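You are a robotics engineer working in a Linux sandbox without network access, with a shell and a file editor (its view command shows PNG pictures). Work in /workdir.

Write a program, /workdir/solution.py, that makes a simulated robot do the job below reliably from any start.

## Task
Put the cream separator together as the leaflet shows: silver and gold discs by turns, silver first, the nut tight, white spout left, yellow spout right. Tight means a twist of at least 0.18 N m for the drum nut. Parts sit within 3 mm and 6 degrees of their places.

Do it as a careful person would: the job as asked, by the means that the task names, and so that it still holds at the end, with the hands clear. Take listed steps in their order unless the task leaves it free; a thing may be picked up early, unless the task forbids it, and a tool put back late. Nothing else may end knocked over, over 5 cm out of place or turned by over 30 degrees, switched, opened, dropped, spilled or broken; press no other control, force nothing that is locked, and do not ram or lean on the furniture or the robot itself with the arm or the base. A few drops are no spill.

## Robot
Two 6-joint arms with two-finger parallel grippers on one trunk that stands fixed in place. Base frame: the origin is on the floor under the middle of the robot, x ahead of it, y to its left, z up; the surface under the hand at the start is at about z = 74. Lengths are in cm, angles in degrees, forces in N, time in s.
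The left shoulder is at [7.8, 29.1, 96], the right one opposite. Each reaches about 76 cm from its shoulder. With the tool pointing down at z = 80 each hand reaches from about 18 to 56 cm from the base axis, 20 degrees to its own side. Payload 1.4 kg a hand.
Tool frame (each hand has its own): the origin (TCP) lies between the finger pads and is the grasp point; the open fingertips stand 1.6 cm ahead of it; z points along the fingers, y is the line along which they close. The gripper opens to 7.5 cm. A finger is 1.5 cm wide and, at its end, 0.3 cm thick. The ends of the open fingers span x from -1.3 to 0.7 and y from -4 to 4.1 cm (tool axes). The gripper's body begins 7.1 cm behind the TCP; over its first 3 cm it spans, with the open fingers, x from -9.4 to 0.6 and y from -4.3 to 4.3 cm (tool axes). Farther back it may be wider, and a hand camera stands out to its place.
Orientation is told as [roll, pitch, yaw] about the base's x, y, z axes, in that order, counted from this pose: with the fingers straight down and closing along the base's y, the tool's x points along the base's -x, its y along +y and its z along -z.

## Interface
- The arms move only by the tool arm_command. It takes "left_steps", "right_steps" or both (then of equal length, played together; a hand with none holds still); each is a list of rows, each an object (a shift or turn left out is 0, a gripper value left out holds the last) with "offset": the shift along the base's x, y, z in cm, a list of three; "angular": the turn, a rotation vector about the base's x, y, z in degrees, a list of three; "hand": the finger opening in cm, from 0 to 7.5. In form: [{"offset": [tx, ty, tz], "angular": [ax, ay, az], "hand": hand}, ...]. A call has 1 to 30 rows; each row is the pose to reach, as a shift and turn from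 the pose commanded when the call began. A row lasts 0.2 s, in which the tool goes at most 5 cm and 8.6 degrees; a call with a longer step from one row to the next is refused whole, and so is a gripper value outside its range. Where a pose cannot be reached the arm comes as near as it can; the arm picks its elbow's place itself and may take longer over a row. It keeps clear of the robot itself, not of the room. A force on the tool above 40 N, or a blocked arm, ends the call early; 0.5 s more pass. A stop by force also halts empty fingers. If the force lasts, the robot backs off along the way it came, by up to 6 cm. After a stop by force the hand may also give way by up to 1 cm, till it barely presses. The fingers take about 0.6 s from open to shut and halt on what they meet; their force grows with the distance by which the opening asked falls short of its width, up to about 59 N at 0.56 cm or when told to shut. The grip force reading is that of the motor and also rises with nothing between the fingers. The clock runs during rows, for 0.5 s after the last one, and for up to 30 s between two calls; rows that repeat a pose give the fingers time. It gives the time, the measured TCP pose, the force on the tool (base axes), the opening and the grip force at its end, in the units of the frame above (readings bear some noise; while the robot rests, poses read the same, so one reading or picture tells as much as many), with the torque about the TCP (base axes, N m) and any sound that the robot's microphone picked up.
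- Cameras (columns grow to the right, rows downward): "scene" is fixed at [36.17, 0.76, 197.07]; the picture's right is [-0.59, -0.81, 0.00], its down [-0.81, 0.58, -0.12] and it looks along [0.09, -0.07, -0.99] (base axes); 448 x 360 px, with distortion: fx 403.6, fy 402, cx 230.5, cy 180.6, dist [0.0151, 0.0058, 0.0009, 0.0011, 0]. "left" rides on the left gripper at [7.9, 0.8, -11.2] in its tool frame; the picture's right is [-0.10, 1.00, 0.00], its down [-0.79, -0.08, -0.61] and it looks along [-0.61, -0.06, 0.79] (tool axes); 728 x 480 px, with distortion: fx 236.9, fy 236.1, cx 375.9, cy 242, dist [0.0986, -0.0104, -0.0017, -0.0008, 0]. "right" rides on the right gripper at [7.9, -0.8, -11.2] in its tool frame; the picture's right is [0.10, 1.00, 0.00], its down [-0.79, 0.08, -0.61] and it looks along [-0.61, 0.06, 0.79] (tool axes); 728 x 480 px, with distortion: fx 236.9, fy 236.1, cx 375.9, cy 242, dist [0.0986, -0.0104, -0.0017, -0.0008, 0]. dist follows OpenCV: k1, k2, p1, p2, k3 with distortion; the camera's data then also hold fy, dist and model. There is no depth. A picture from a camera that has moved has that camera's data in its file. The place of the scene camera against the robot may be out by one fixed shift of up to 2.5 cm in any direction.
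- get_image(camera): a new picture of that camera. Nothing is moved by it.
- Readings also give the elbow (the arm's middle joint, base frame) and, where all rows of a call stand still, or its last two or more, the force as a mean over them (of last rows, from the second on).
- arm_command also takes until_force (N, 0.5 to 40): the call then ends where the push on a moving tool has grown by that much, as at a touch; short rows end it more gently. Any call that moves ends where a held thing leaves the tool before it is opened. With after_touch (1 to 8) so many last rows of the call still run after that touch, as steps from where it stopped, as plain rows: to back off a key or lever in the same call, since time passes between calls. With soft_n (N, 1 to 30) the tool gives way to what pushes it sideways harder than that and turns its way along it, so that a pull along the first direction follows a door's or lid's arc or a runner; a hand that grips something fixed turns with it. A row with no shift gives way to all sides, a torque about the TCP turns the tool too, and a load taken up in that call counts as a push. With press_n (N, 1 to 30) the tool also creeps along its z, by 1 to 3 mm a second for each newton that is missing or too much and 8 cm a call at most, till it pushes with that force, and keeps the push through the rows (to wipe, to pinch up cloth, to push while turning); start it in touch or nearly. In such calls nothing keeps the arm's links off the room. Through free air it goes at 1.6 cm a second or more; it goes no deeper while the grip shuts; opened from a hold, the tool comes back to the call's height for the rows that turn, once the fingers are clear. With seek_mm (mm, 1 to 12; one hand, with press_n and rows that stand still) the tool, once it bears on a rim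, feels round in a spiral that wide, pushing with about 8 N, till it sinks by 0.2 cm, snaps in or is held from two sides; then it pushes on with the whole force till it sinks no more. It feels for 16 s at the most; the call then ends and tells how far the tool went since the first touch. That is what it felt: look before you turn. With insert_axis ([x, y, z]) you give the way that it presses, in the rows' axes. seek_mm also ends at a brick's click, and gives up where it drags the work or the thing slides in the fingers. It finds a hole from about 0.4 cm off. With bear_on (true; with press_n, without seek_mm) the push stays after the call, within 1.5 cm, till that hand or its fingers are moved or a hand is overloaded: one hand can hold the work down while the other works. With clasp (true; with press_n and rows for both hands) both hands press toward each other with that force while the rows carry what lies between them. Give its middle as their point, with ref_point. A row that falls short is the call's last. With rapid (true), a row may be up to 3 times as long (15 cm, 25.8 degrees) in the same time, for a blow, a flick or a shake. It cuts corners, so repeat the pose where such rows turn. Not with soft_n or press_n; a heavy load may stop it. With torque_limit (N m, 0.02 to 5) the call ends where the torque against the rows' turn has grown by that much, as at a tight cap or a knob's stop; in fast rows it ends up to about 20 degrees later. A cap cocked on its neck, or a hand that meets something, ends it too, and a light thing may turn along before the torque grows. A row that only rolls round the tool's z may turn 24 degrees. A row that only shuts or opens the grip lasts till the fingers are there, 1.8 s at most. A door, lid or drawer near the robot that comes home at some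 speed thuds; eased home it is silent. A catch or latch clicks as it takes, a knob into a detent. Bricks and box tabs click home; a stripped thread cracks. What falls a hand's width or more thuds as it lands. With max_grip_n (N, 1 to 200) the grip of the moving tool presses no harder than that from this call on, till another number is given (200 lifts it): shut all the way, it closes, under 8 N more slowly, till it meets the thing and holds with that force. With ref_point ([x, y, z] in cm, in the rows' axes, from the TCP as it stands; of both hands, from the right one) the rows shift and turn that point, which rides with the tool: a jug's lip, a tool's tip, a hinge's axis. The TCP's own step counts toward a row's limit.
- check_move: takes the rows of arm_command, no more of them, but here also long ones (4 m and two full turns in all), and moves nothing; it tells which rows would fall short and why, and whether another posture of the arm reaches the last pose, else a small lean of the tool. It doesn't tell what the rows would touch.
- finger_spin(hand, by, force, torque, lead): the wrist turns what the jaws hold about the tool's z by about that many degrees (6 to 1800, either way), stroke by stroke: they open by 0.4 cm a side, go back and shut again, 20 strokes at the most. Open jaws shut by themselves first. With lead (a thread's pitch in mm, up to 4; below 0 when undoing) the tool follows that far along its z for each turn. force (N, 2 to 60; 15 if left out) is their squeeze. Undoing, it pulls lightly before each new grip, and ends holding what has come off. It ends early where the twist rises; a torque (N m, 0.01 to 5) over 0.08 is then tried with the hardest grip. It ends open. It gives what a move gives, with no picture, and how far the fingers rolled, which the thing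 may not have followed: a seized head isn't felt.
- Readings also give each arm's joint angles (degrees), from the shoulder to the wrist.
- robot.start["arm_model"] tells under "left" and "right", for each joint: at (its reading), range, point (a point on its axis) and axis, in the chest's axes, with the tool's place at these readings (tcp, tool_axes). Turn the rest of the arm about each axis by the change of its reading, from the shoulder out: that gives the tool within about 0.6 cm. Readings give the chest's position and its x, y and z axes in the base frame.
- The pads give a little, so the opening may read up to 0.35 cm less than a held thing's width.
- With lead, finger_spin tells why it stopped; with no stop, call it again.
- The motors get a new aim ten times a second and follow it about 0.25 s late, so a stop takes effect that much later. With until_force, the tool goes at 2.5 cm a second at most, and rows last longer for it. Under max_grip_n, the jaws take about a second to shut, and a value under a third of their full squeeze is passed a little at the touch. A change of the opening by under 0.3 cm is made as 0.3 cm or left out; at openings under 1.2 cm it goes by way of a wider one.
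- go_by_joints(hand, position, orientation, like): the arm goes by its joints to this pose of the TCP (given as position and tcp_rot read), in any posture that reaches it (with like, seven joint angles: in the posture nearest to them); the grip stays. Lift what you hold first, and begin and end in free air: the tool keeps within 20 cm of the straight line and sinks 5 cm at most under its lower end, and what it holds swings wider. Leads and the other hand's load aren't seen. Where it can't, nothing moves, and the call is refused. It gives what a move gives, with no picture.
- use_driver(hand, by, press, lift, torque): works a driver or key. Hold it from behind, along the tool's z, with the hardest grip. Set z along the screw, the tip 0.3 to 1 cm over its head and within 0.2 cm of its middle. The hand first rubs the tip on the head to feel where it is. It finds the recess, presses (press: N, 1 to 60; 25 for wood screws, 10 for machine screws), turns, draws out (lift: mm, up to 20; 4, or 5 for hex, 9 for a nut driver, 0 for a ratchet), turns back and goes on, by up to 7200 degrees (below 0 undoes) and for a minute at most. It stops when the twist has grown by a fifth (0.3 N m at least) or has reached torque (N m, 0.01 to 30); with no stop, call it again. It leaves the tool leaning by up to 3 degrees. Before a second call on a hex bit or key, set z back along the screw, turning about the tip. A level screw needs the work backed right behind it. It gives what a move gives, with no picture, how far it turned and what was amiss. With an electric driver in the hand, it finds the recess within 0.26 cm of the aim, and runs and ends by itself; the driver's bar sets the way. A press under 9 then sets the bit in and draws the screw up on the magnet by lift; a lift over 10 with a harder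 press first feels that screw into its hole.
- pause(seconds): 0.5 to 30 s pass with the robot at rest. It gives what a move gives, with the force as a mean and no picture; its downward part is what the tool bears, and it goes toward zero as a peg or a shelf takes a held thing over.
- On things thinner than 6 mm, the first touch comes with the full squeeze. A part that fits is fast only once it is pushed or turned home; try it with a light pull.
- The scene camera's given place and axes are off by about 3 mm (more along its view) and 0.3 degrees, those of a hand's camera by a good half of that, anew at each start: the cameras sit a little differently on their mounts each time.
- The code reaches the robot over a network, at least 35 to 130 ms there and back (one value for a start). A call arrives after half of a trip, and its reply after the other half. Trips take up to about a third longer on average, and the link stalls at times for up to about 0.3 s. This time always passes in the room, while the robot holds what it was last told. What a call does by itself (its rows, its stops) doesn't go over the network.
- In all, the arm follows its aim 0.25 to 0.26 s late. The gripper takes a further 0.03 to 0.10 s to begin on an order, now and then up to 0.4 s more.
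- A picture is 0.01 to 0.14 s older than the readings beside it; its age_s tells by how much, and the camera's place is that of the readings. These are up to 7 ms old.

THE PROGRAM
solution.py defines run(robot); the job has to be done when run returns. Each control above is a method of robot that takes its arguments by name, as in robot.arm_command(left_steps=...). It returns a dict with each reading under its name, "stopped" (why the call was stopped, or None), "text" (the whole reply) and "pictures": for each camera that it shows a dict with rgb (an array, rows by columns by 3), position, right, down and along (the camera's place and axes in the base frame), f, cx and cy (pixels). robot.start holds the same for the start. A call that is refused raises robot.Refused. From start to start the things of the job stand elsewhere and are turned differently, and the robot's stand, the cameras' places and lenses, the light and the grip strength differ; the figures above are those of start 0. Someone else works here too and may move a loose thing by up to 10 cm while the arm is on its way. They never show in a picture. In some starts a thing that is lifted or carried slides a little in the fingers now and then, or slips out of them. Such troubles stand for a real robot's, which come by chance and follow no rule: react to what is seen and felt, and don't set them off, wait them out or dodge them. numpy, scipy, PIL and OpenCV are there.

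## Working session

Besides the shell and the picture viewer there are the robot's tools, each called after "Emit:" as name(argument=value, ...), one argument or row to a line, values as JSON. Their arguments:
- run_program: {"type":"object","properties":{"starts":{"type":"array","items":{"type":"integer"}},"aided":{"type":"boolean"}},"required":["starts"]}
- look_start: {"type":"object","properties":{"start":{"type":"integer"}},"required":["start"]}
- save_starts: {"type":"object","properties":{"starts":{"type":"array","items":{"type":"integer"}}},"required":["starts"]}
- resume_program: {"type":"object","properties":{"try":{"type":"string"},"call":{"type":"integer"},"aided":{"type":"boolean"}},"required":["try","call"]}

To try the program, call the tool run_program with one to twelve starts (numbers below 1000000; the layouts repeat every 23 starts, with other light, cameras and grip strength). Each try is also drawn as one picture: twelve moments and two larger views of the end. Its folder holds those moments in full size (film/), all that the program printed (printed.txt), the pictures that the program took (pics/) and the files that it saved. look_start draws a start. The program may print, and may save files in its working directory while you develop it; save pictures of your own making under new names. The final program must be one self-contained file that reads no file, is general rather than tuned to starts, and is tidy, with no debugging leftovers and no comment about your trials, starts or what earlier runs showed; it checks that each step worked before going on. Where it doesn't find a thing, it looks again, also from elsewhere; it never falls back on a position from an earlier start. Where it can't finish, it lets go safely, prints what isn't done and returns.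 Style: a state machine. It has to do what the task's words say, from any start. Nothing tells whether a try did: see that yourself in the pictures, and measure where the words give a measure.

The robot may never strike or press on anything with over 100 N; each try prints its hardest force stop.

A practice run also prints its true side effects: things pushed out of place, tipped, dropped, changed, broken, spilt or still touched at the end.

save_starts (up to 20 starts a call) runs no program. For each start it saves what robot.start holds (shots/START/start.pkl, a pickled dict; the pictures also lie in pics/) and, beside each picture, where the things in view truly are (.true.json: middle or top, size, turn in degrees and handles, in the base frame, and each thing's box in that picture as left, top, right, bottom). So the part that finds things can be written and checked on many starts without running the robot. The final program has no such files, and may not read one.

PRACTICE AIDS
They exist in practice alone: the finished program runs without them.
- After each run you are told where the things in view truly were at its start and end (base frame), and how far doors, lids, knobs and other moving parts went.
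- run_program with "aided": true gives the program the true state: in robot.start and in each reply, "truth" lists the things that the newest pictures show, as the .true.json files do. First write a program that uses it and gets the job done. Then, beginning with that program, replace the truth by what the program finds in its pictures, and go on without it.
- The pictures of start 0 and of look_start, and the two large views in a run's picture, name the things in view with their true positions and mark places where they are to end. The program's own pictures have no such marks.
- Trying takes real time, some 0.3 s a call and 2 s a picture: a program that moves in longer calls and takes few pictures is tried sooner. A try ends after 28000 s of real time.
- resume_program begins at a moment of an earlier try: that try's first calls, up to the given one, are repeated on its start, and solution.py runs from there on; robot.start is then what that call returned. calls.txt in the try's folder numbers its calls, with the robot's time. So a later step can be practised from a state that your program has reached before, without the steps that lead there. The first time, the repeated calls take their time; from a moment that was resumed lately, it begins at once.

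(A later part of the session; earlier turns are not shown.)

```bash
cd /workdir; cat src/60_job.py
```

```text
# ---------------------------------------------------------------- the job

# Where each hand first looks from: the TCP, and the tool's lean, its swing from straight outward and its roll.
SURVEY = {
    "left": [((32, -6, 93), 5, 0, 60), ((42, -1, 93), 10, 30, 60), ((56, 9, 94), 35, 0, 30), ((45, 11, 93), 5, -10, 90),
             ((50, 30, 93), 0, 20, 70), ((56, 36, 94), 25, 15, 0), ((45, 29, 93), 0, 0, 50), ((32, 18, 93), 5, 10, 20),
             ((34, 29, 93), 0, 30, -20), ((42, 30, 93), -5, 30, -50), ((52, -5, 94), 25, 10, -120), ((51, 11, 93), 5, 0, -110),
             ((52, 42, 93), 10, 20, -120), ((47, 37, 93), -5, -40, -70)],
    "right": [((34, -50, 94), 0, 10, 20), ((35, -43, 95), 5, 30, -10), ((52, -50, 94), 20, -30, -40), ((57, -28, 94), 15, 0, -100),
              ((55, -39, 94), 10, -40, -70), ((55, -31, 94), 5, 0, -110), ((51, -21, 93), 0, -30, -80), ((55, -49, 95), 35, -20, 100),
              ((57, -58, 96), 30, 0, 110), ((50, -60, 94), 15, 20, 90), ((54, -39, 93), 5, 20, 90), ((49, -15, 93), 10, 10, 40)],
}
SWINGS = (0, -45, 45)
PATIENCE = 8        # how many troubles one step may bring before the job is given up


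def aside(kind):
    """The step of setting a part down on a free place. A disc is let go before the fingertips under it touch."""
    return Step(kind, 0, LIFT, drop=0.9 * (PINCHES[kind].tip < 0))


def spout_rooms(bodies):
    """The spaces that a hand had better keep out of, round the spouts of some bodies."""
    return [(SPOUT_ROOM, pose) for shape, pose in bodies if shape.rods]


def proud(shape, pose, seat):
    """How far the highest side of a part's base stands over its seat."""
    return pose.p[2] - seat + min(shape.radius, 5.5) * np.hypot(*pose.axis[:2])


class Job:
    """The state machine. Each state is a method that returns the next one."""

    def __init__(self, robot):
        self.robot = robot
        self.arms = self.left, self.right = Arm(robot, "left"), Arm(robot, "right")
        self.arm = None             # the arm that is out; the other one is parked
        self.loose = []             # the parts on the table
        self.stack = []             # the stand and the parts on it
        self.holders = []           # the pegs that the parts came on
        self.spots = []             # flat places where parts have stood
        self.lost = []              # parts that are no longer where they were
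        self.floor = None           # where the stand can be
        self.strokes = 0            # how often the stand was pulled
        self.plan = None            # the arm, the part and the grip of the next pick
        self.step = None            # where the part is to go, over ...
        self.axis = None            # ... this pose of the stand or of a spot,
        self.turn = 0               # ... turned by so much
        self.misses = 0             # how often the part in the hand has missed its seat
        self.trim = np.zeros(3)     # how far beside the axis the hand aims
        self.twists = []            # the wrist's torque after each stroke in which the nut turned freely
        self.tight = False
        self.troubles = Counter()   # by the height of the stack
        self.state = self.survey

    def run(self):
        while self.state:
            try:
                self.state = self.state()
            except (Trouble, self.robot.Refused) as trouble:
                print(f"{self.state.__name__}: {trouble}")
                self.troubles[len(self.stack)] += 1
                self.state = self.recover if self.troubles[len(self.stack)] < PATIENCE + 6 else self.report

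    # ---- getting about

    @property
    def stand(self):
        return self.stack[0]

    def things(self, *without):
        return [t for t in self.loose + self.stack if t not in without]

    def bodies(self, *without):
        return [t.body for t in self.things(*without)] + self.holders

    def travel(self, arm, goal, hold=2):
        """Takes an arm to some readings; the other one makes room first."""
        if goal is None:
            raise NoWay(f"the {arm.hand} arm can't reach its goal")
        if self.arm not in (arm, None):
            self.park(self.arm)
        self.arm = arm
        if arm.adrift:
            arm.take_up()
        height = TALLEST + 3 if self.lost or not self.stack else 0
        stopped = arm.follow(plan_way(arm, goal, self.bodies(), height), 2.2 if arm.load else 3.0, hold=hold)
        if stopped:
            raise Trouble(f"the {arm.hand} arm was stopped on its way: {stopped}")

    def park(self, arm):
        self.arm = arm
        self.travel(arm, arm.joints(Pose((28, 44 * arm.side, 103), tool_axes(32 * arm.side, 10))), 0)
        self.arm = None

    def withdraw(self, arm):
        """Draws the open fingers back from what they held, the clearest way that the arm can go."""
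        tool, bodies, options = arm.pose, self.bodies(), []
        inward = -level(arm.outward(tool.p))
        for way in (-tool.axis, UP, unit(UP + inward), unit(UP + 2 * inward)):
            goals = [arm.solve(tool.shifted(far * way), 2.5) for far in (1.5, 3, 5)]
            if all(q is not None for q in goals):
                options.append((min(0.2, *(gap(arm.balls(q), bodies) for q in goals)) - 0.01 * len(options), way))
        if options:
            arm.move(tool.shifted(5 * max(options, key=lambda option: option[0])[1]), 1.2, hold=2)

    # ---- looking

    def view_of(self, arm, thing, **how):
        """A picture of a thing from a good place."""
        points = thing.pose(thing.shape.landmarks)
        self.travel(arm, plan_vantage(arm, points, self.bodies(), 13 + 1.3 * thing.shape.extent, **how), 3)
        return arm.look()

    def overview(self, arm):
        """Pictures of an arm's side of the table, from other places after each trouble."""
        count = sum(self.troubles.values())
        for place, tilt, swing, roll in SURVEY[arm.hand]:
            place = place + min(count, 1) * (3 * level(140 * count) + UP)
            goal = arm.solve(Pose(place, tool_axes(arm.outward(place) + swing, tilt + 5 * (count % 3), roll)))
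            if goal is not None and gap(arm.balls(goal), self.bodies()) > 3:
                with suppress(NoWay):
                    self.travel(arm, goal, 3)
                    yield arm.look()

    def nearest_arm(self, thing):
        return min(self.arms, key=lambda arm: np.linalg.norm(thing.pose.p - arm.points[0]))

    def relocate(self, thing, pose):
        """Notes a thing's new pose; the stand takes along what is on it."""
        change = pose * thing.pose.inverse()
        for part in self.stack if thing is self.stand else [thing]:
            part.pose = change * part.pose

    def measure(self, arm, thing, doubt, reach):
        """Measures a thing's place and turn anew from two sides. Returns whether it showed."""
        fits = []
        for swing in (-35, 35):
            with suppress(NoWay):
                fit = refit(self.view_of(arm, thing, swing=swing, rise=35), thing, self.things(), doubt, reach)
                fits += [fit] if fit else []
        if fits:
            seen = Thing(thing.kind, fuse(fits))
            if thing.shape.lines:
                find_turn([(fit.view, Pose(fit.pose.p, seen.pose.R)) for fit in fits], seen, self.things(thing))
                seen.pose = fuse([Fit(fit.view, [(thing.shape, Pose())], Pose(fit.pose.p, seen.pose.R), spread(0.3, 0.2, 0.3, 3),
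                                      fit.hiders, True) for fit in fits])
            self.relocate(thing, seen.pose)
        return bool(fits)

    def lose(self, thing, why):
        """Notes that a thing has to be looked for."""
        self.loose = [t for t in self.loose if t is not thing]
        self.stack = [t for t in self.stack if t is not thing or t.kind == "stand"]
        self.lost += [thing] * (thing not in self.lost)
        return Trouble(f"the {thing.kind} {why}")

    def sight_load(self, view):
        """Measures how the part sits in the hand."""
        arm, thing = view.arm, view.arm.load
        thing.pose = arm.pose * arm.hold
        pose = arm.holds() and held_pose(view, thing, self.stack)
        if not pose:
            raise Trouble(f"the {thing.kind} doesn't show in the hand")
        note('  in hand', (arm.pose.inverse() * pose).p - arm.hold.p, np.degrees(turn_vector((arm.pose.inverse() * pose).R @ arm.hold.R.T)), 'o %.2f' % arm.opening, level=1)
        thing.pose, arm.hold = pose, arm.pose.inverse() * pose

    def sight_stack(self, view, kinds, hiders=(), reach=0.0):
        """Where the stand is by the look of some parts of the stack, or None. The stack's parts are shifted there."""
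        back = self.stand.pose.inverse()
        seen = [t for t in self.stack if t.kind in kinds]
        hiders = [t.body for t in self.stack if t not in seen] + list(hiders)
        guesses = [self.stand.pose]
        for thing in seen if reach else ():
            others = hiders + [t.body for t in seen if t is not thing]
            guesses.append(self.stand.pose.shifted(align(view, *thing.body, reach, 0.5, others)[0].p - thing.pose.p))
        fit = max((Fit(view, [(t.shape, back * t.pose) for t in seen], guess, spread(0.5, 0.2, 0.3), hiders) for guess in guesses),
                  key=lambda f: f.match)
        note('  stack', fit.pose.p - self.stand.pose.p, 'lean %.1f m %.2f w %.0f' % (angle_between(UP, fit.pose.axis), fit.match, fit.weight), np.sqrt(np.diag(fit.doubt))[:3], level=1)
        if fit.match < 0.4:
            return None
        middle = seen[-1].pose(seen[-1].shape.middle)
        for thing in self.stack:
            thing.pose = thing.pose.shifted(((fit.pose * back)(middle) - middle) * [1, 1, 0])
        return fit.pose

    def sight_top(self, view, step):
        """The fit of the stack's newest part in a picture, and its pose from the stand."""
        thing = self.stack[-1]
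        axis = self.sight_stack(view, step.bases) or self.stand.pose
        guess, hiders = axis * self.stand.pose.inverse() * thing.pose, [t.body for t in self.stack[:-1]]
        fit = best_fit(view, thing.shape, turned_about(thing.shape, guess) + leaning(thing.shape, guess), spread(0.1, 0.4, 2, 4), hiders)
        if fit.match < 0.6:
            askew = best_fit(view, thing.shape, [guess], spread(0.5, 0.8, 8, 4), hiders, WIDE_BLURS)
            fit = askew if askew.match > fit.match + 0.08 else fit
        return fit, axis.inverse() * fit.pose

    # ---- states: finding the parts

    def survey(self):
        """Looks over the table, finds the parts and calibrates the arms on them."""
        views = []
        self.park(self.right)
        for arm in self.arms:
            if arm.opening < 7.3:
                arm.grip(7.5)
            views += self.overview(arm)
            arm.find_fingers([view for view in views if view.arm is arm])
        things = work_out(self.arms, views)
        self.stack = [t for t in things if t.kind == "stand"]
        self.loose = [t for t in things if t.kind != "stand"]
        if not self.stack:
            self.loose = []
            raise Trouble("the stand wasn't found")
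        self.holders = [(HOLDERS[t.kind], Pose([*t.pose.p[:2], REST[t.kind]])) for t in self.loose if t.kind in HOLDERS]
        self.spots = [t.home for t in things if t.home and t.shape.radius > 2.8]
        self.floor = Floor(views, self.stand)
        note('found', len(things), [(t.kind, t.pose.p.round(1).tolist(), round(angle_between(UP, t.pose.axis))) for t in things], level=1)
        return self.choose

    def search(self):
        """Looks for a part that is missing: round where it last was, then all over the table."""
        thing, views = self.lost[0], []
        known = self.loose if thing is self.stand else self.things()
        nearby = [(middle - 16, middle + 16) for middle in thing.pose.p[:2]]
        for pictures, area in ((self.views_round(thing), nearby), (itertools.chain(*map(self.overview, self.arms)), WORK_AREA)):
            views += pictures
            finds = [t for ways in (standing, lying) for t in find(views, thing.kind, known, ways(thing.kind), area)]
            if finds:
                found = max(finds, key=lambda t: confirm(views, t, known))
                note('refound', found.kind, found.pose.p, found.pose.axis, 'from', thing.pose.p)
                self.lost.remove(thing)
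                if thing is not self.stand:
                    self.loose.append(thing)
                self.relocate(thing, Pose(found.pose.p, turn_onto(thing.pose.axis, found.pose.axis) @ thing.pose.R))
                if not self.measure(self.nearest_arm(thing), thing, spread(0.5, 0.5, 2, 2), 0.8):
                    raise self.lose(thing, "doesn't show from nearby")
                return self.choose
        self.lost.append(self.lost.pop(0))
        raise Trouble(f"the {thing.kind} wasn't found")

    def views_round(self, thing):
        """Pictures of the table round the place where a thing last was."""
        if thing.pose.p.any():
            arm = self.nearest_arm(thing)
            for way in range(0, 360, 90):
                middle = thing.pose.p + 6 * level(way + 30 * sum(self.troubles.values()))
                points = np.array([(*(middle + 8 * level(a))[:2], TRAY) for a in range(0, 360, 30)])
                with suppress(NoWay):
                    self.travel(arm, plan_vantage(arm, points, self.bodies(), 25, (-40, 40)[way // 180], 60, TALLEST), 3)
                    yield arm.look()

    def choose(self):
        """Decides what comes next, and how the part is to be gripped."""
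        if self.troubles[len(self.stack)] >= PATIENCE or len(self.stack) > len(STEPS):
            return self.finish
        if self.lost:
            return self.search
        if not self.stack:
            return self.survey
        if self.floor:
            return self.move_stand
        if self.stack[-1].kind == "nut" and not self.tight:
            return self.reach_nut
        step = STEPS[len(self.stack) - 1]
        parts = [t for t in self.loose if t.kind == step.kind]
        if not parts:
            self.lost.append(Thing(step.kind, Pose()))
            return self.search
        if any(self.plan_shift(*shut_in) for shut_in in self.shut_in_by(step)):
            return self.pick
        self.step, self.axis = step, self.stand.pose
        margins = spout_rooms(t.body for t in self.stack[1:])
        self.plan = margins and self.plan_pick(parts, step, self.axis, margins) or self.plan_pick(parts, step, self.axis)
        if self.plan or any(self.plan_shift(thing, step) or self.plan_swing(thing, step) for thing in parts):
            return self.pick
        raise self.lose(parts[0], "can't be gripped where it was seen")

    def plan_pick(self, parts, step, axis, coming=(), gone=()):
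        """The arm, the part and the grip with which to do a step, or None; some bodies may be yet to come, some things gone."""
        for arm, thing in sorted(itertools.product(self.arms, parts), key=lambda p: np.linalg.norm(p[1].pose.p - p[0].points[0])):
< truncated lines 285-491 >
...elf.tool_for(self.step.entry + HOVER), point=self.arm.hold.p)
        return self.start_thread if self.step.twist else self.lower

    def descend(self, height, end, stride):
        """Lowers the part between two heights till it bears on something. Returns the height that it got to."""
        arm, reached = self.arm, height
        for height in np.linspace(height, end, int(np.ceil((height - end) / stride)) + 1)[1:]:
            arm.move(self.tool_for(height), 0.5)
            reached = (self.axis.inverse() * arm.pose * arm.hold * self.step.posture.inverse()).p[2]
            note('  low %.2f' % height, (self.axis.inverse() * arm.pose)(arm.hold.p), arm.force, level=1)
            if arm.force[2] > 6 - WEIGHTS.get(self.step.kind, 0) / 2 or reached - height > 0.8:
                break
        return reached

    def lower(self):
        """Lowers the part onto its seat, and makes sure that it hasn't caught on the way."""
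        step = self.step
        height, near = step.entry + HOVER, step.seat + (step.drop or 1.5)
        if step.drop or step.bases and height > near + 2:
            height = self.descend(height, near, 1.2)
            if height > near + 0.6:
                return self.missed
            if step.drop:
                return self.let_go
            self.aim(near)
        reached = self.descend(height, step.seat + (SLACK if step.play else -0.7), 0.45)
        note('  felt %.2f' % (reached - step.seat), level=1)
        if not step.bases and reached > 2.2:
            self.spots = [spot for spot in self.spots if spot is not self.axis]
            raise Trouble(f"something is in the way of the {step.kind}")
        return self.centre if step.bases else self.let_go

    def centre(self):
        """Looks whether the part is down; one with play is first brought to the middle of its seat."""
        arm, step = self.arm, self.step
        for tries_left in reversed(range(4 if step.play else 1)):
            seen = self.sight()
            high, lean = proud(arm.load.shape, seen, step.seat), angle_between(UP, seen.axis)
            note('lowered', step.kind, seen.p - UP * step.seat, 'proud %.2f lean %.1f' % (high, lean), arm.force, level=1)
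            if not tries_left or high > 1 or high < 0.35 and np.hypot(*seen.p[:2]) < 0.12 and lean < 1.5:
                break
            if tries_left < 3:
                self.trim -= 0.7 * seen.p * [1, 1, 0]
            arm.move(self.tool_for(step.seat + SLACK), 0.5, hold=1)
        return self.let_go if high < 0.45 and lean < 3 + 3 * (not step.play) else self.missed

    def missed(self):
        """Raises a part that has caught on a rim, to try again."""
        note('MISSED', self.step.kind, self.misses)
        self.misses += 1
        self.lift(self.arm)
        return self.line_up

    def start_thread(self):
        """Feels the nut onto the spindle and gives it its first twist."""
        arm, step = self.arm, self.step
        arm.move(self.tool_for(step.entry + 0.2), 0.5)
        sunk = arm.seek()
        felt = (self.axis.inverse() * arm.pose)(arm.hold.p)
        note('  seek', sunk, felt, level=1)
        if not (0.3 < sunk < 0.9 and felt[2] < step.seat + 0.35 or felt[2] < step.seat + 0.05):
            return self.missed
        self.turn -= step.twist
        self.trim = felt * [1, 1, 0]
        arm.move(self.tool_for(felt[2] - 0.1), 1.0)
        return self.let_go

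    def let_go(self):
        """Opens the fingers and draws the hand back."""
        arm, thing, step = self.arm, self.arm.load, self.step
        arm.follow([arm.q])
        thing.pose = (self.stand.pose if step.bases else self.axis) * Pose(UP * step.seat, spin(self.turn)) * step.posture
        arm.load = None
        (self.stack if step.bases else self.loose).append(thing)
        arm.grip(min(PINCHES[thing.kind].width + 1.2, 7.5))
        self.withdraw(arm)
        return self.check if step.bases else self.check_aside

    def check_aside(self):
        """Measures a part that was put aside; it may have rolled or settled."""
        thing = self.loose[-1]
        thing.failures = []
        if not self.measure(self.arm, thing, spread(0.5, 0.3, 3, 3), 1.0):
            raise self.lose(thing, "isn't where it was put")
        return self.choose

    def check(self):
        """Looks whether the part sits where it belongs, from up to three places; if it doesn't, it is taken again."""
        arm, thing, step = self.arm, self.stack[-1], self.step
        good, bad = [], []
        for swing in (None, -30, 30):
            with suppress(NoWay):
                fit, seen = self.sight_top(arm.look() if swing is None else self.view_of(arm, thing, swing=swing), step)
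                off = 0 if step.turn is None else wrap(seen.yaw - step.turn, thing.shape.period)
                note('placed', thing.kind, seen.p - UP * step.seat, 'lean %.1f off %.1f m %.2f w %.0f' % (angle_between(UP, seen.axis), off, fit.match, fit.weight), level=1)
                upright = np.hypot(*seen.axis[:2]) * max(thing.shape.height, 5) < 0.42
                sits = upright and proud(thing.shape, seen, step.seat) < 0.4 and np.hypot(*seen.p[:2]) < 0.45
                if fit.match > 0.45 and not (step.turn and swing is None and fit.doubt[5, 5] > np.radians(1.0) ** 2):
                    (good if sits and abs(off) < (3 if step.turn else 12) else bad).append(seen)
            if len(good) >= step.looks:
                break
        if len(good) >= step.looks or good and not bad:
            shift = np.mean([seen.p for seen in good], 0) * [0.8, 0.8, 0] * step.play
            thing.pose = self.stand.pose * Pose(shift + UP * step.seat, spin(good[-1].yaw))
            return self.gauge if thing.kind in RINGS[2:] else self.choose
        if not bad:
            raise self.lose(thing, "doesn't show on the stack")
        thing.pose = self.stand.pose * bad[-1]
        self.loose.append(self.stack.pop())
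        raise Trouble(f"the {thing.kind} doesn't sit right")

    def gauge(self):
        """Measures from two sides how far the rings are beside the stand's axis; the top one is taken again if that is too far."""
        rings, sights = [t for t in self.stack if t.kind in RINGS], []
        points = np.array([t.pose(5.8 * level(a) + 4 * UP) for t in [self.stand] + rings for a in range(0, 360, 60)])
        for swing in SWINGS:
            with suppress(NoWay):
                self.travel(self.arm, plan_vantage(self.arm, points, self.bodies(), 21, swing, 20), 3)
                view = self.arm.look()
                axis = self.sight_stack(view, ("stand",) + RINGS, reach=1.0)
                sights += [(view, axis)] * bool(axis)
        for ring, shift in zip(rings, ring_shifts(sights, self.stand, rings) if sights else ()):
            ring.pose = ring.pose.shifted(self.stand.pose.R @ shift)
        note('gauged', len(sights), *[self.stand.pose.inverse()(t.pose.p)[:2] for t in rings], level=1)
        if np.hypot(*self.stand.pose.inverse()(rings[-1].pose.p)[:2]) < 0.22 + 0.03 * self.troubles[len(self.stack) - 1]:
            return self.choose
        self.loose.append(self.stack.pop())
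        raise Trouble(f"the {rings[-1].kind} sits beside the axis")

    # ---- states: screwing the nut down

    def nut_tool(self, azimuth, over=0.0):
        """The tool's pose for a grip on the nut."""
        arm, tilt, _ = self.plan
        return self.axis * Pose(UP * (self.nut_height + over)) * grip_pose(PINCHES["nut"], azimuth, tilt, 1)

    @property
    def nut_height(self):
        return self.stack[-1].pose.p[2] - self.stand.pose.p[2]

    def sight_nut(self, reach=0.0):
        """Measures where the spindle is, and how far down the nut is on it."""
        view, nut = self.arm.look(), self.stack[-1]
        self.axis = self.sight_stack(view, ("hood",), reach=reach)
        if not self.axis:
            raise self.lose(self.stand, "isn't where it was")
        guess = self.axis * self.stand.pose.inverse() * nut.pose
        fit = Fit(view, [(nut.shape, Pose())], guess, spread(0.04, 0.3, 0.5), [t.body for t in self.stack[:-1]])
        if fit.match > 0.45:
            nut.pose = self.stand.pose * Pose(UP * max(self.axis.inverse()(fit.pose.p)[2], NUT_SEAT))
        note('  nut', self.axis.inverse()(fit.pose.p), fit.match, level=1)

    def reach_nut(self):
        """Brings the open fingers of the hand that can turn it best round the nut."""
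        self.axis = self.stand.pose
        self.plan = plan_turning(self.arms, self.axis, self.bodies(self.stack[-1]))
        if not self.plan:
            raise Trouble("no hand can turn the nut")
        arm, tilt, azimuths = self.plan
        note('turning', arm.hand, tilt, azimuths[0], azimuths[-1], level=1)
        self.travel(arm, arm.solve(self.nut_tool(azimuths[0], 2.5), 2.5))
        arm.take_up()
        arm.grip(PINCHES["nut"].opening)
        self.sight_nut(0.8)
        arm.settle(self.nut_tool(azimuths[0], 1.6))
        return self.run_down

    def sweep(self, azimuths):
        """Turns the hand about the spindle."""
        tools = [self.nut_tool(azimuth) for azimuth in azimuths]
        stopped = self.arm.follow([q for a, b in zip([self.arm.pose] + tools, tools) for q in self.arm.line(b, a)[-1:]], 4.0, hold=1)
        if stopped:
            raise Trouble(f"the hand was stopped at the nut: {stopped}")

    def grip_nut(self, force):
        arm, _, azimuths = self.plan
        self.sight_nut()
        arm.settle(self.nut_tool(azimuths[0]))
        arm.grip(0, force)
        if abs(arm.opening - PINCHES["nut"].width + 0.05) > 0.3:
            raise Trouble(f"the fingers shut to {arm.opening:.1f} cm on the nut")

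    def loose_nut(self):
        """Lets the nut go, and takes the hand back for the next stroke."""
        arm, _, azimuths = self.plan
        arm.follow([arm.q])
        arm.grip(PINCHES["nut"].opening)
        self.sweep([a for a in azimuths[::-1] if wrap(a - (self.axis.inverse() * arm.pose).yaw + 180) > 0] or azimuths[:1])

    def run_down(self):
        """One stroke with a light grip, which slides on the nut once it bears on the hood."""
        arm, _, azimuths = self.plan
        if len(self.twists) * (azimuths[0] - azimuths[-1]) > 12 * 360:
            raise self.lose(self.stack[-1], "doesn't run down its thread")
        self.grip_nut(22)
        self.sweep(azimuths[1:])
        twist = arm.torque[2]
        note('  stroke', len(self.twists), 'T %.2f h %.2f' % (twist, self.nut_height), arm.force, arm.opening, level=1)
        bears = len(self.twists) > 1 and twist > np.median(self.twists) + 0.12
        self.twists.append(twist)
        self.loose_nut()
        return self.tighten if bears or self.nut_height < NUT_SEAT + 0.03 else self.run_down

    def tighten(self):
        """One stroke in small steps with the hardest grip, till the twist is well over what is asked."""
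        arm, _, azimuths = self.plan
        self.grip_nut(200)
        azimuth, twist = azimuths[0], 0.0
        while azimuth > azimuths[-1] and twist < NUT_TORQUE:
            azimuth -= 2 if twist > 0.1 else 5
            self.sweep([azimuth])
            twist = arm.torque[2] - np.median(self.twists)
            note('  tighten', azimuth, twist, arm.force, arm.opening, level=1)
        self.loose_nut()
        if twist < NUT_TORQUE:
            return self.run_down
        self.sight_nut()
        if self.nut_height > NUT_SEAT + 0.3:
            raise Trouble("the nut is stiff before it is down")
        note('tight', len(self.twists), 'strokes, free %.2f, twist %.2f, h %.2f' % (np.median(self.twists), twist, self.nut_height))
        self.tight = True
        self.withdraw(arm)
        return self.choose

    # ---- states: troubles and the end

    def recover(self):
        """After a trouble: sees to what the hand still holds, or else opens it and gets it clear."""
        arm, count = self.arm, self.troubles[len(self.stack)]
        if arm and arm.holds():
            if count < 3 and self.step.bases and self.misses < 5 and not self.lost:
                return self.try_again
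            return self.put_aside if count < PATIENCE + 2 else self.set_down
        if arm and arm.load:
            arm.load.pose = arm.pose * arm.hold
            self.lost.append(arm.load)
            arm.load = None
        if arm:
            arm.follow([arm.q])
            arm.grip(min(arm.opening + 1.5, 7.5))
            if gap(arm.balls(arm.q), self.bodies()) < 2.5:
                self.withdraw(arm)
        return self.choose

    def try_again(self):
        """Raises the part in the hand well clear, and looks how it is held before it is brought anew."""
        arm = self.arm
        self.lift(arm)
        with suppress(NoWay):
            arm.move(arm.pose.shifted(3 * UP), hold=2)
        self.sight_load(arm.look())
        return self.carry

    def put_aside(self):
        """Takes the part in the hand back to where it was found, or to a free place, to be gripped anew."""
        arm, thing = self.arm, self.arm.load
        self.lift(arm)
        self.step = aside(thing.kind)
        for self.axis in self.places_for(thing):
            if plan_setting(arm, self.step, arm.hold, self.axis, self.bodies()):
                self.misses = 0
                return self.carry
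        return self.set_down

    def places_for(self, thing):
        """Where the part in the hand may be put down, the best first."""
        free = thing.home and not any(t.overlaps(thing.shape, thing.home) for t in self.things())
        return [thing.home] * bool(free) + self.free_spots(thing)

    def set_down(self):
        """Takes the part over a free place at the lean at which it is held, lowers it till it touches, and lets it go."""
        arm, thing = self.arm, self.arm.load
        for spot, swing in itertools.product(self.places_for(thing), (0, -30, 30, -60, 60)):
            tool = arm.pose.turned(spin(arm.outward(spot.p) - arm.outward(arm.pose.p) + swing), arm.pose.p)
            tool = spot * thing.shape.laid(tool.R @ arm.hold.R) * arm.hold.inverse()
            if ease(arm, [tool, tool.shifted((LIFT + 1) * UP)], arm.opening, []):
                with suppress(NoWay):
                    self.travel(arm, arm.solve(tool.shifted((LIFT + 1) * UP)))
                    break
        arm.glide(arm.pose.shifted((TABLE - 0.5 - self.footing(arm)[2]) * UP), 0.5, until_force=7)
        thing.pose, arm.load = arm.pose * arm.hold, None
        self.lost.append(thing)
        return self.recover

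    def finish(self):
        """Takes the hands clear."""
        if self.arm:
            self.park(self.arm)
        return self.report

    def report(self):
        """Says what isn't done."""
        left = [step.kind for step in STEPS[max(len(self.stack) - 1, 0):]] + ["tightening the nut"] * (not self.tight)
        print("Not done: " + ", ".join(left) if left else "The cream separator is put together.")
        return None


def run(robot):
    Job(robot).run()
```

```bash
cd /workdir; sed -n 283,495p src/60_job.py
```

```text
        """The arm, the part and the grip with which to do a step, or None; some bodies may be yet to come, some things gone."""
        for arm, thing in sorted(itertools.product(self.arms, parts), key=lambda p: np.linalg.norm(p[1].pose.p - p[0].points[0])):
            grip = plan_grip(arm, thing, step, axis, self.bodies(thing, *gone) + list(coming))
            if grip:
                return arm, thing, grip
        return None

    def shut_in_by(self, step):
        """The parts near the stand that no hand could take after a step, each with its step and the bodies to come."""
        for later in STEPS[len(self.stack):] if SHAPES[step.kind].radius > 5 else ():
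            coming = [(SHAPES[s.kind], self.stand.pose * Pose(UP * s.seat, spin(s.turn or 0)))
                      for s in STEPS[len(self.stack) - 1:STEPS.index(later)] if s.kind != "float"]
            coming += spout_rooms(coming)
            for thing in [t for t in self.loose if t.kind == later.kind and np.linalg.norm(t.pose.p - self.stand.pose.p) < 30]:
                gone = [t for t in self.loose if t.kind in [s.kind for s in STEPS[:STEPS.index(later)]]]
                if not self.plan_pick([thing], later, self.stand.pose, coming, gone):
                    yield thing, later, coming

    def fits(self, thing, pose):
        """Whether a part would be well clear of the others in some pose."""
        inside = any(t.overlaps(thing.shape, pose) for t in self.things(thing))
        return not inside and gap(placed(thing.shape.balls, pose.shifted(UP)), self.bodies(thing), 0) > 1.0

    def free_spots(self, thing):
        """The flat places where a part could stand; first those that are near and in easy reach."""
        spots = [spot for spot in self.spots if self.fits(thing, spot)]
        shoulder = self.nearest_arm(thing).points[0]
        return sorted(spots, key=lambda spot: np.linalg.norm(spot.p - thing.pose.p) + 2 * max(np.linalg.norm(spot.p - shoulder), 50))

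    def plan_shift(self, thing, step, coming=()):
        """Plans to move a part to a spot from which it can be taken for its step. Returns whether there is one."""
        for spot in self.free_spots(thing) if thing.kind not in HOLDERS else ():
            if self.plan_pick([Thing(thing.kind, spot)], step, self.stand.pose, coming, [thing]):
                self.step, self.axis = aside(thing.kind), spot
                self.plan = self.plan_pick([thing], self.step, spot)
                if self.plan:
                    return True
        return False

    def plan_swing(self, thing, step):
        """Plans to lay a toppled part down the other way round, so that it can be righted. Returns whether that can be done."""
        posture = thing.shape.laid(thing.pose.R)
        for spot, way in itertools.product(self.free_spots(thing) if thing.toppled else (), (180, 150, -150, 120, -120, 105, -105, 90, -90)):
            angle = self.nearest_arm(Thing(thing.kind, spot)).outward(spot.p) + way - heading(posture.axis)
            laid = Thing(thing.kind, spot * Pose(R=spin(angle)) * posture)
            self.step, self.axis = aside(thing.kind)._replace(turn=angle, tilt=180, posture=posture), spot
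            self.plan = self.fits(thing, laid.pose) and self.plan_pick([thing], self.step, spot)
            onward = (step, self.stand.pose) if thing.kind in HOLDERS else (aside(thing.kind), spot)
            if self.plan and self.plan_pick([laid], *onward, gone=[thing]):
                return True
        return False

    # ---- states: bringing the stand within reach

    def move_stand(self):
        """Pulls the stand by its rim toward the place that both hands reach, with the crank at the back."""
        stand, pinch, stroke = self.stand, PINCHES["stand"], None
        stand.pose = Pose(stand.pose.p, spin(stand.pose.yaw))
        self.strokes += 1
        there = np.linalg.norm(stand.pose.p[:2] - self.floor.goal) < 1.2 + 0.2 * self.strokes
        if not (there and abs(stand.pose.yaw) < 2 + 0.1 * self.strokes) and self.strokes < 16:
            self.floor.chart(self.bodies(stand))
            stroke = plan_stroke(self.arms, self.floor, stand, self.bodies(stand))
        if not stroke:
            note('stand at', stand.pose.p, stand.pose.yaw, 'goal', self.floor.goal, 'strokes', self.strokes - 1)
            self.floor = None
            return self.choose
        arm, grip, poses = stroke
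        note('stroke', arm.hand, stand.pose.p, stand.pose.yaw, '->', poses[-1].p, poses[-1].yaw, 'tilt', angle_between(-UP, grip.axis), level=1)
        self.reach_for(arm, stand, grip)
        arm.grip(0, pinch.force)
        self.drag(arm, poses)
        arm.grip(pinch.opening)
        self.withdraw(arm)
        if not self.measure(arm, stand, spread(1.5, 0.2, 0.5), 3.0):
            raise self.lose(stand, "isn't where it was pulled to")
        note('stand', stand.pose.p, stand.pose.yaw, level=1)
        return self.move_stand

    def drag(self, arm, poses):
        """Draws the pinched stand through some poses. The pull grows with the lag; it lifts a little and holds the stand upright."""
        hold, pull, lift = poses[0].inverse() * arm.pose, np.zeros(3), 6.0
        swing = wrap(poses[-1].yaw - poses[0].yaw)
        stride = int(np.clip(1.2 / np.linalg.norm((poses[1] * hold).p - (poses[0] * hold).p), 1, 4))
        tools = [pose * hold for pose in poses[::stride]]
        tools[-1] = poses[-1] * Pose(R=spin(np.sign(swing) * max(3.5 - abs(swing) / 12, 0))) * hold
        for i in range(1, len(tools) + 3):
            last = min(i, len(tools) - 1)
            force = pull + 8 * unit(tools[last].p - tools[last - 1].p)
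            if arm.follow(arm.line(tools[last])[-1:], 1.0, np.r_[force + lift * UP, cross(-3 * UP, force)]):
                break
            miss = (tools[last].p - arm.pose.p) * [1, 1, 0]
            note('  miss', tools[last].p - arm.pose.p, np.degrees(turn_vector(tools[last].R @ arm.pose.R.T)), 'F', arm.force, force, lift, arm.opening, level=1)
            moved = arm.pose * hold.inverse()
            upright = Pose(poses[0].p, spin(moved.yaw))
            self.stand.pose = upright.shifted((arm.pose.p - (upright * hold).p + 6 * (UP - moved.axis)) * [1, 1, 0])
            if i >= len(tools) - 1 and np.linalg.norm(miss) < 0.5:
                break
            pull += 3 * miss
            pull *= min(1, 13 / (np.linalg.norm(pull) + 1e-6))
            lift = np.clip(lift + 0.5 * (arm.force[2] + 5), 0, 20)
        arm.glide(self.stand.pose * hold, 0.6)
        note('by hand', self.stand.pose.p, self.stand.pose.yaw, level=1)

    # ---- states: moving a part

    def reach_for(self, arm, thing, grip):
        """Brings the open fingers round a thing, looking at it on the way."""
        self.travel(arm, arm.solve(backed(thing.pose * grip, BACK_OFF), 2.5))
        arm.take_up()
        arm.grip(thing.pinch.opening)
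        for back, reach in ((2.8, 1.2), (0, 0)):
            fit = refit(arm.look(), thing, self.things(), spread(0.6, 0.15, 1.5, 2), reach, True)
            if not fit:
                raise self.lose(thing, "isn't where it was")
            note('  seen', thing.kind, fit.pose.p - thing.pose.p, 'm %.2f' % fit.match, 'lean %.1f' % angle_between(fit.pose.axis, UP), level=1)
            thing.pose = fit.pose
            if back:
                arm.settle(backed(thing.pose * grip, back), 0.15)
        for _ in range(2):
            stopped = arm.glide(thing.pose * grip, 0.3, until_force=12)
            miss = arm.pose.p - (thing.pose * grip).p
            note('  at grip', miss, stopped, level=1)
            if stopped or abs(miss @ arm.pose.R[:, 1]) < 0.15 and np.linalg.norm(miss) < 0.3:
                break
        if stopped or np.linalg.norm(miss) > 0.5:
            raise Trouble(f"the fingers didn't get round the {thing.kind}")
        if thing.lies_flat:
            arm.glide(arm.pose.shifted(-1.2 * UP), 0.2, until_force=5)

    def pick(self):
        """Takes the part and lifts it."""
        arm, thing, grip = self.plan
        note('pick', thing.kind, arm.hand, thing.pose.p, 'tilt', angle_between(-UP, grip.axis), '' if self.step.bases else 'ASIDE', level=1)
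        pinch = thing.pinch
        thing.failures.append((thing.pose * grip).R)
        self.reach_for(arm, thing, grip)
        hold = arm.pose.inverse() * thing.pose
        arm.grip(0, pinch.force)
        note('  width', arm.opening, level=1)
        if arm.squeeze < 4 or not max(pinch.width - 0.45, 0.1) < arm.opening < pinch.width + (0.9 if pinch.offset else 0.25):
            raise Trouble(f"the fingers shut to {arm.opening:.1f} cm on the {thing.kind}")
        self.loose.remove(thing)
        arm.load, arm.hold, self.misses = thing, hold.shifted([0, grip.inverse().p[1] - hold.p[1], 0]), 0
        self.lift(arm)
        self.sight_load(arm.look())
        return self.carry

    def lift(self, arm):
        """Raises the part straight up, clear of the pegs or of the stack."""
        place = self.stand.pose.inverse()(self.footing(arm))
        clear = STEPS[len(self.stack) - 1].entry + HOVER if np.hypot(*place[:2]) < 4 else LIFT + max(REST[arm.load.kind], TRAY) - TABLE
        if place[2] < clear:
            arm.move(arm.pose.shifted((clear - place[2]) * UP), 0.7)
            arm.move(arm.pose.shifted(0.3 * UP), hold=2)

    @staticmethod
    def footing(arm):
        """The point under the middle of the part in the hand that is level with its lowest point."""
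        pose = arm.pose * arm.hold
        return pose.p - arm.load.shape.laid(pose.R).p

    def tool_for(self, height):
        """The tool's pose that holds the part on the axis at some height."""
        return self.axis * Pose(self.trim + UP * height, spin(self.turn)) * self.step.posture * self.arm.hold.inverse()

    def carry(self):
        """Brings the part over its place."""
        arm, step = self.arm, self.step
        if step.bases:
            self.axis = self.stand.pose
        setting = plan_setting(arm, step, arm.hold, self.axis, self.bodies())
        if not setting:
            raise Trouble(f"the {step.kind} can't be set down as it is held")
        self.turn, self.trim = setting[1], np.zeros(3)
        self.travel(arm, arm.solve(self.tool_for(step.entry + HOVER), 2.5))
        arm.take_up()
        return self.line_up

    def sight(self, reach=0.0):
        """The pose of the part in the hand from the stack's axis, by one picture."""
        view = self.arm.look()
        self.sight_load(view)
        hiders = [self.arm.load.body]
        axis = self.sight_stack(view, self.step.bases, hiders, reach) or self.sight_stack(view, self.step.bases, hiders, 3.0)
        if not axis:
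            raise self.lose(self.stand, "isn't where it was")
        self.axis = axis
        return axis.inverse() * self.arm.load.pose

    def aim(self, height, reach=0.0):
        """Corrects the hand until the part is seen on the stack's axis."""
        for attempt in range(4):
            seen = self.sight(0.0 if attempt else reach)
            note('  lined', seen.p - UP * height, 'lean', angle_between(UP, seen.axis), level=1)
            self.arm.settle(self.tool_for(height), point=self.arm.hold.p)
            if np.hypot(*seen.p[:2]) < 0.3 and angle_between(UP, seen.axis) < 2.5:
                return

    def line_up(self):
        """Lines the part up over the stack; after misses, a little to one side."""
        if self.misses > 4:
            raise Trouble(f"the {self.step.kind} doesn't go onto its seat")
        self.trim = 0.08 * max(self.misses, 2) * (self.misses > (0 if self.step.twist else 1)) * level(140 * self.misses)
        if self.step.bases:
            self.aim(self.step.entry + HOVER, 0.7)
        else:
            self.sight_load(self.arm.look())
            self.arm.settle(self.tool_for(self.step.entry + HOVER), point=self.arm.hold.p)
        return self.start_thread if self.step.twist else self.lower

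    def descend(self, height, end, stride):
        """Lowers the part between two heights till it bears on something. Returns the height that it got to."""
```

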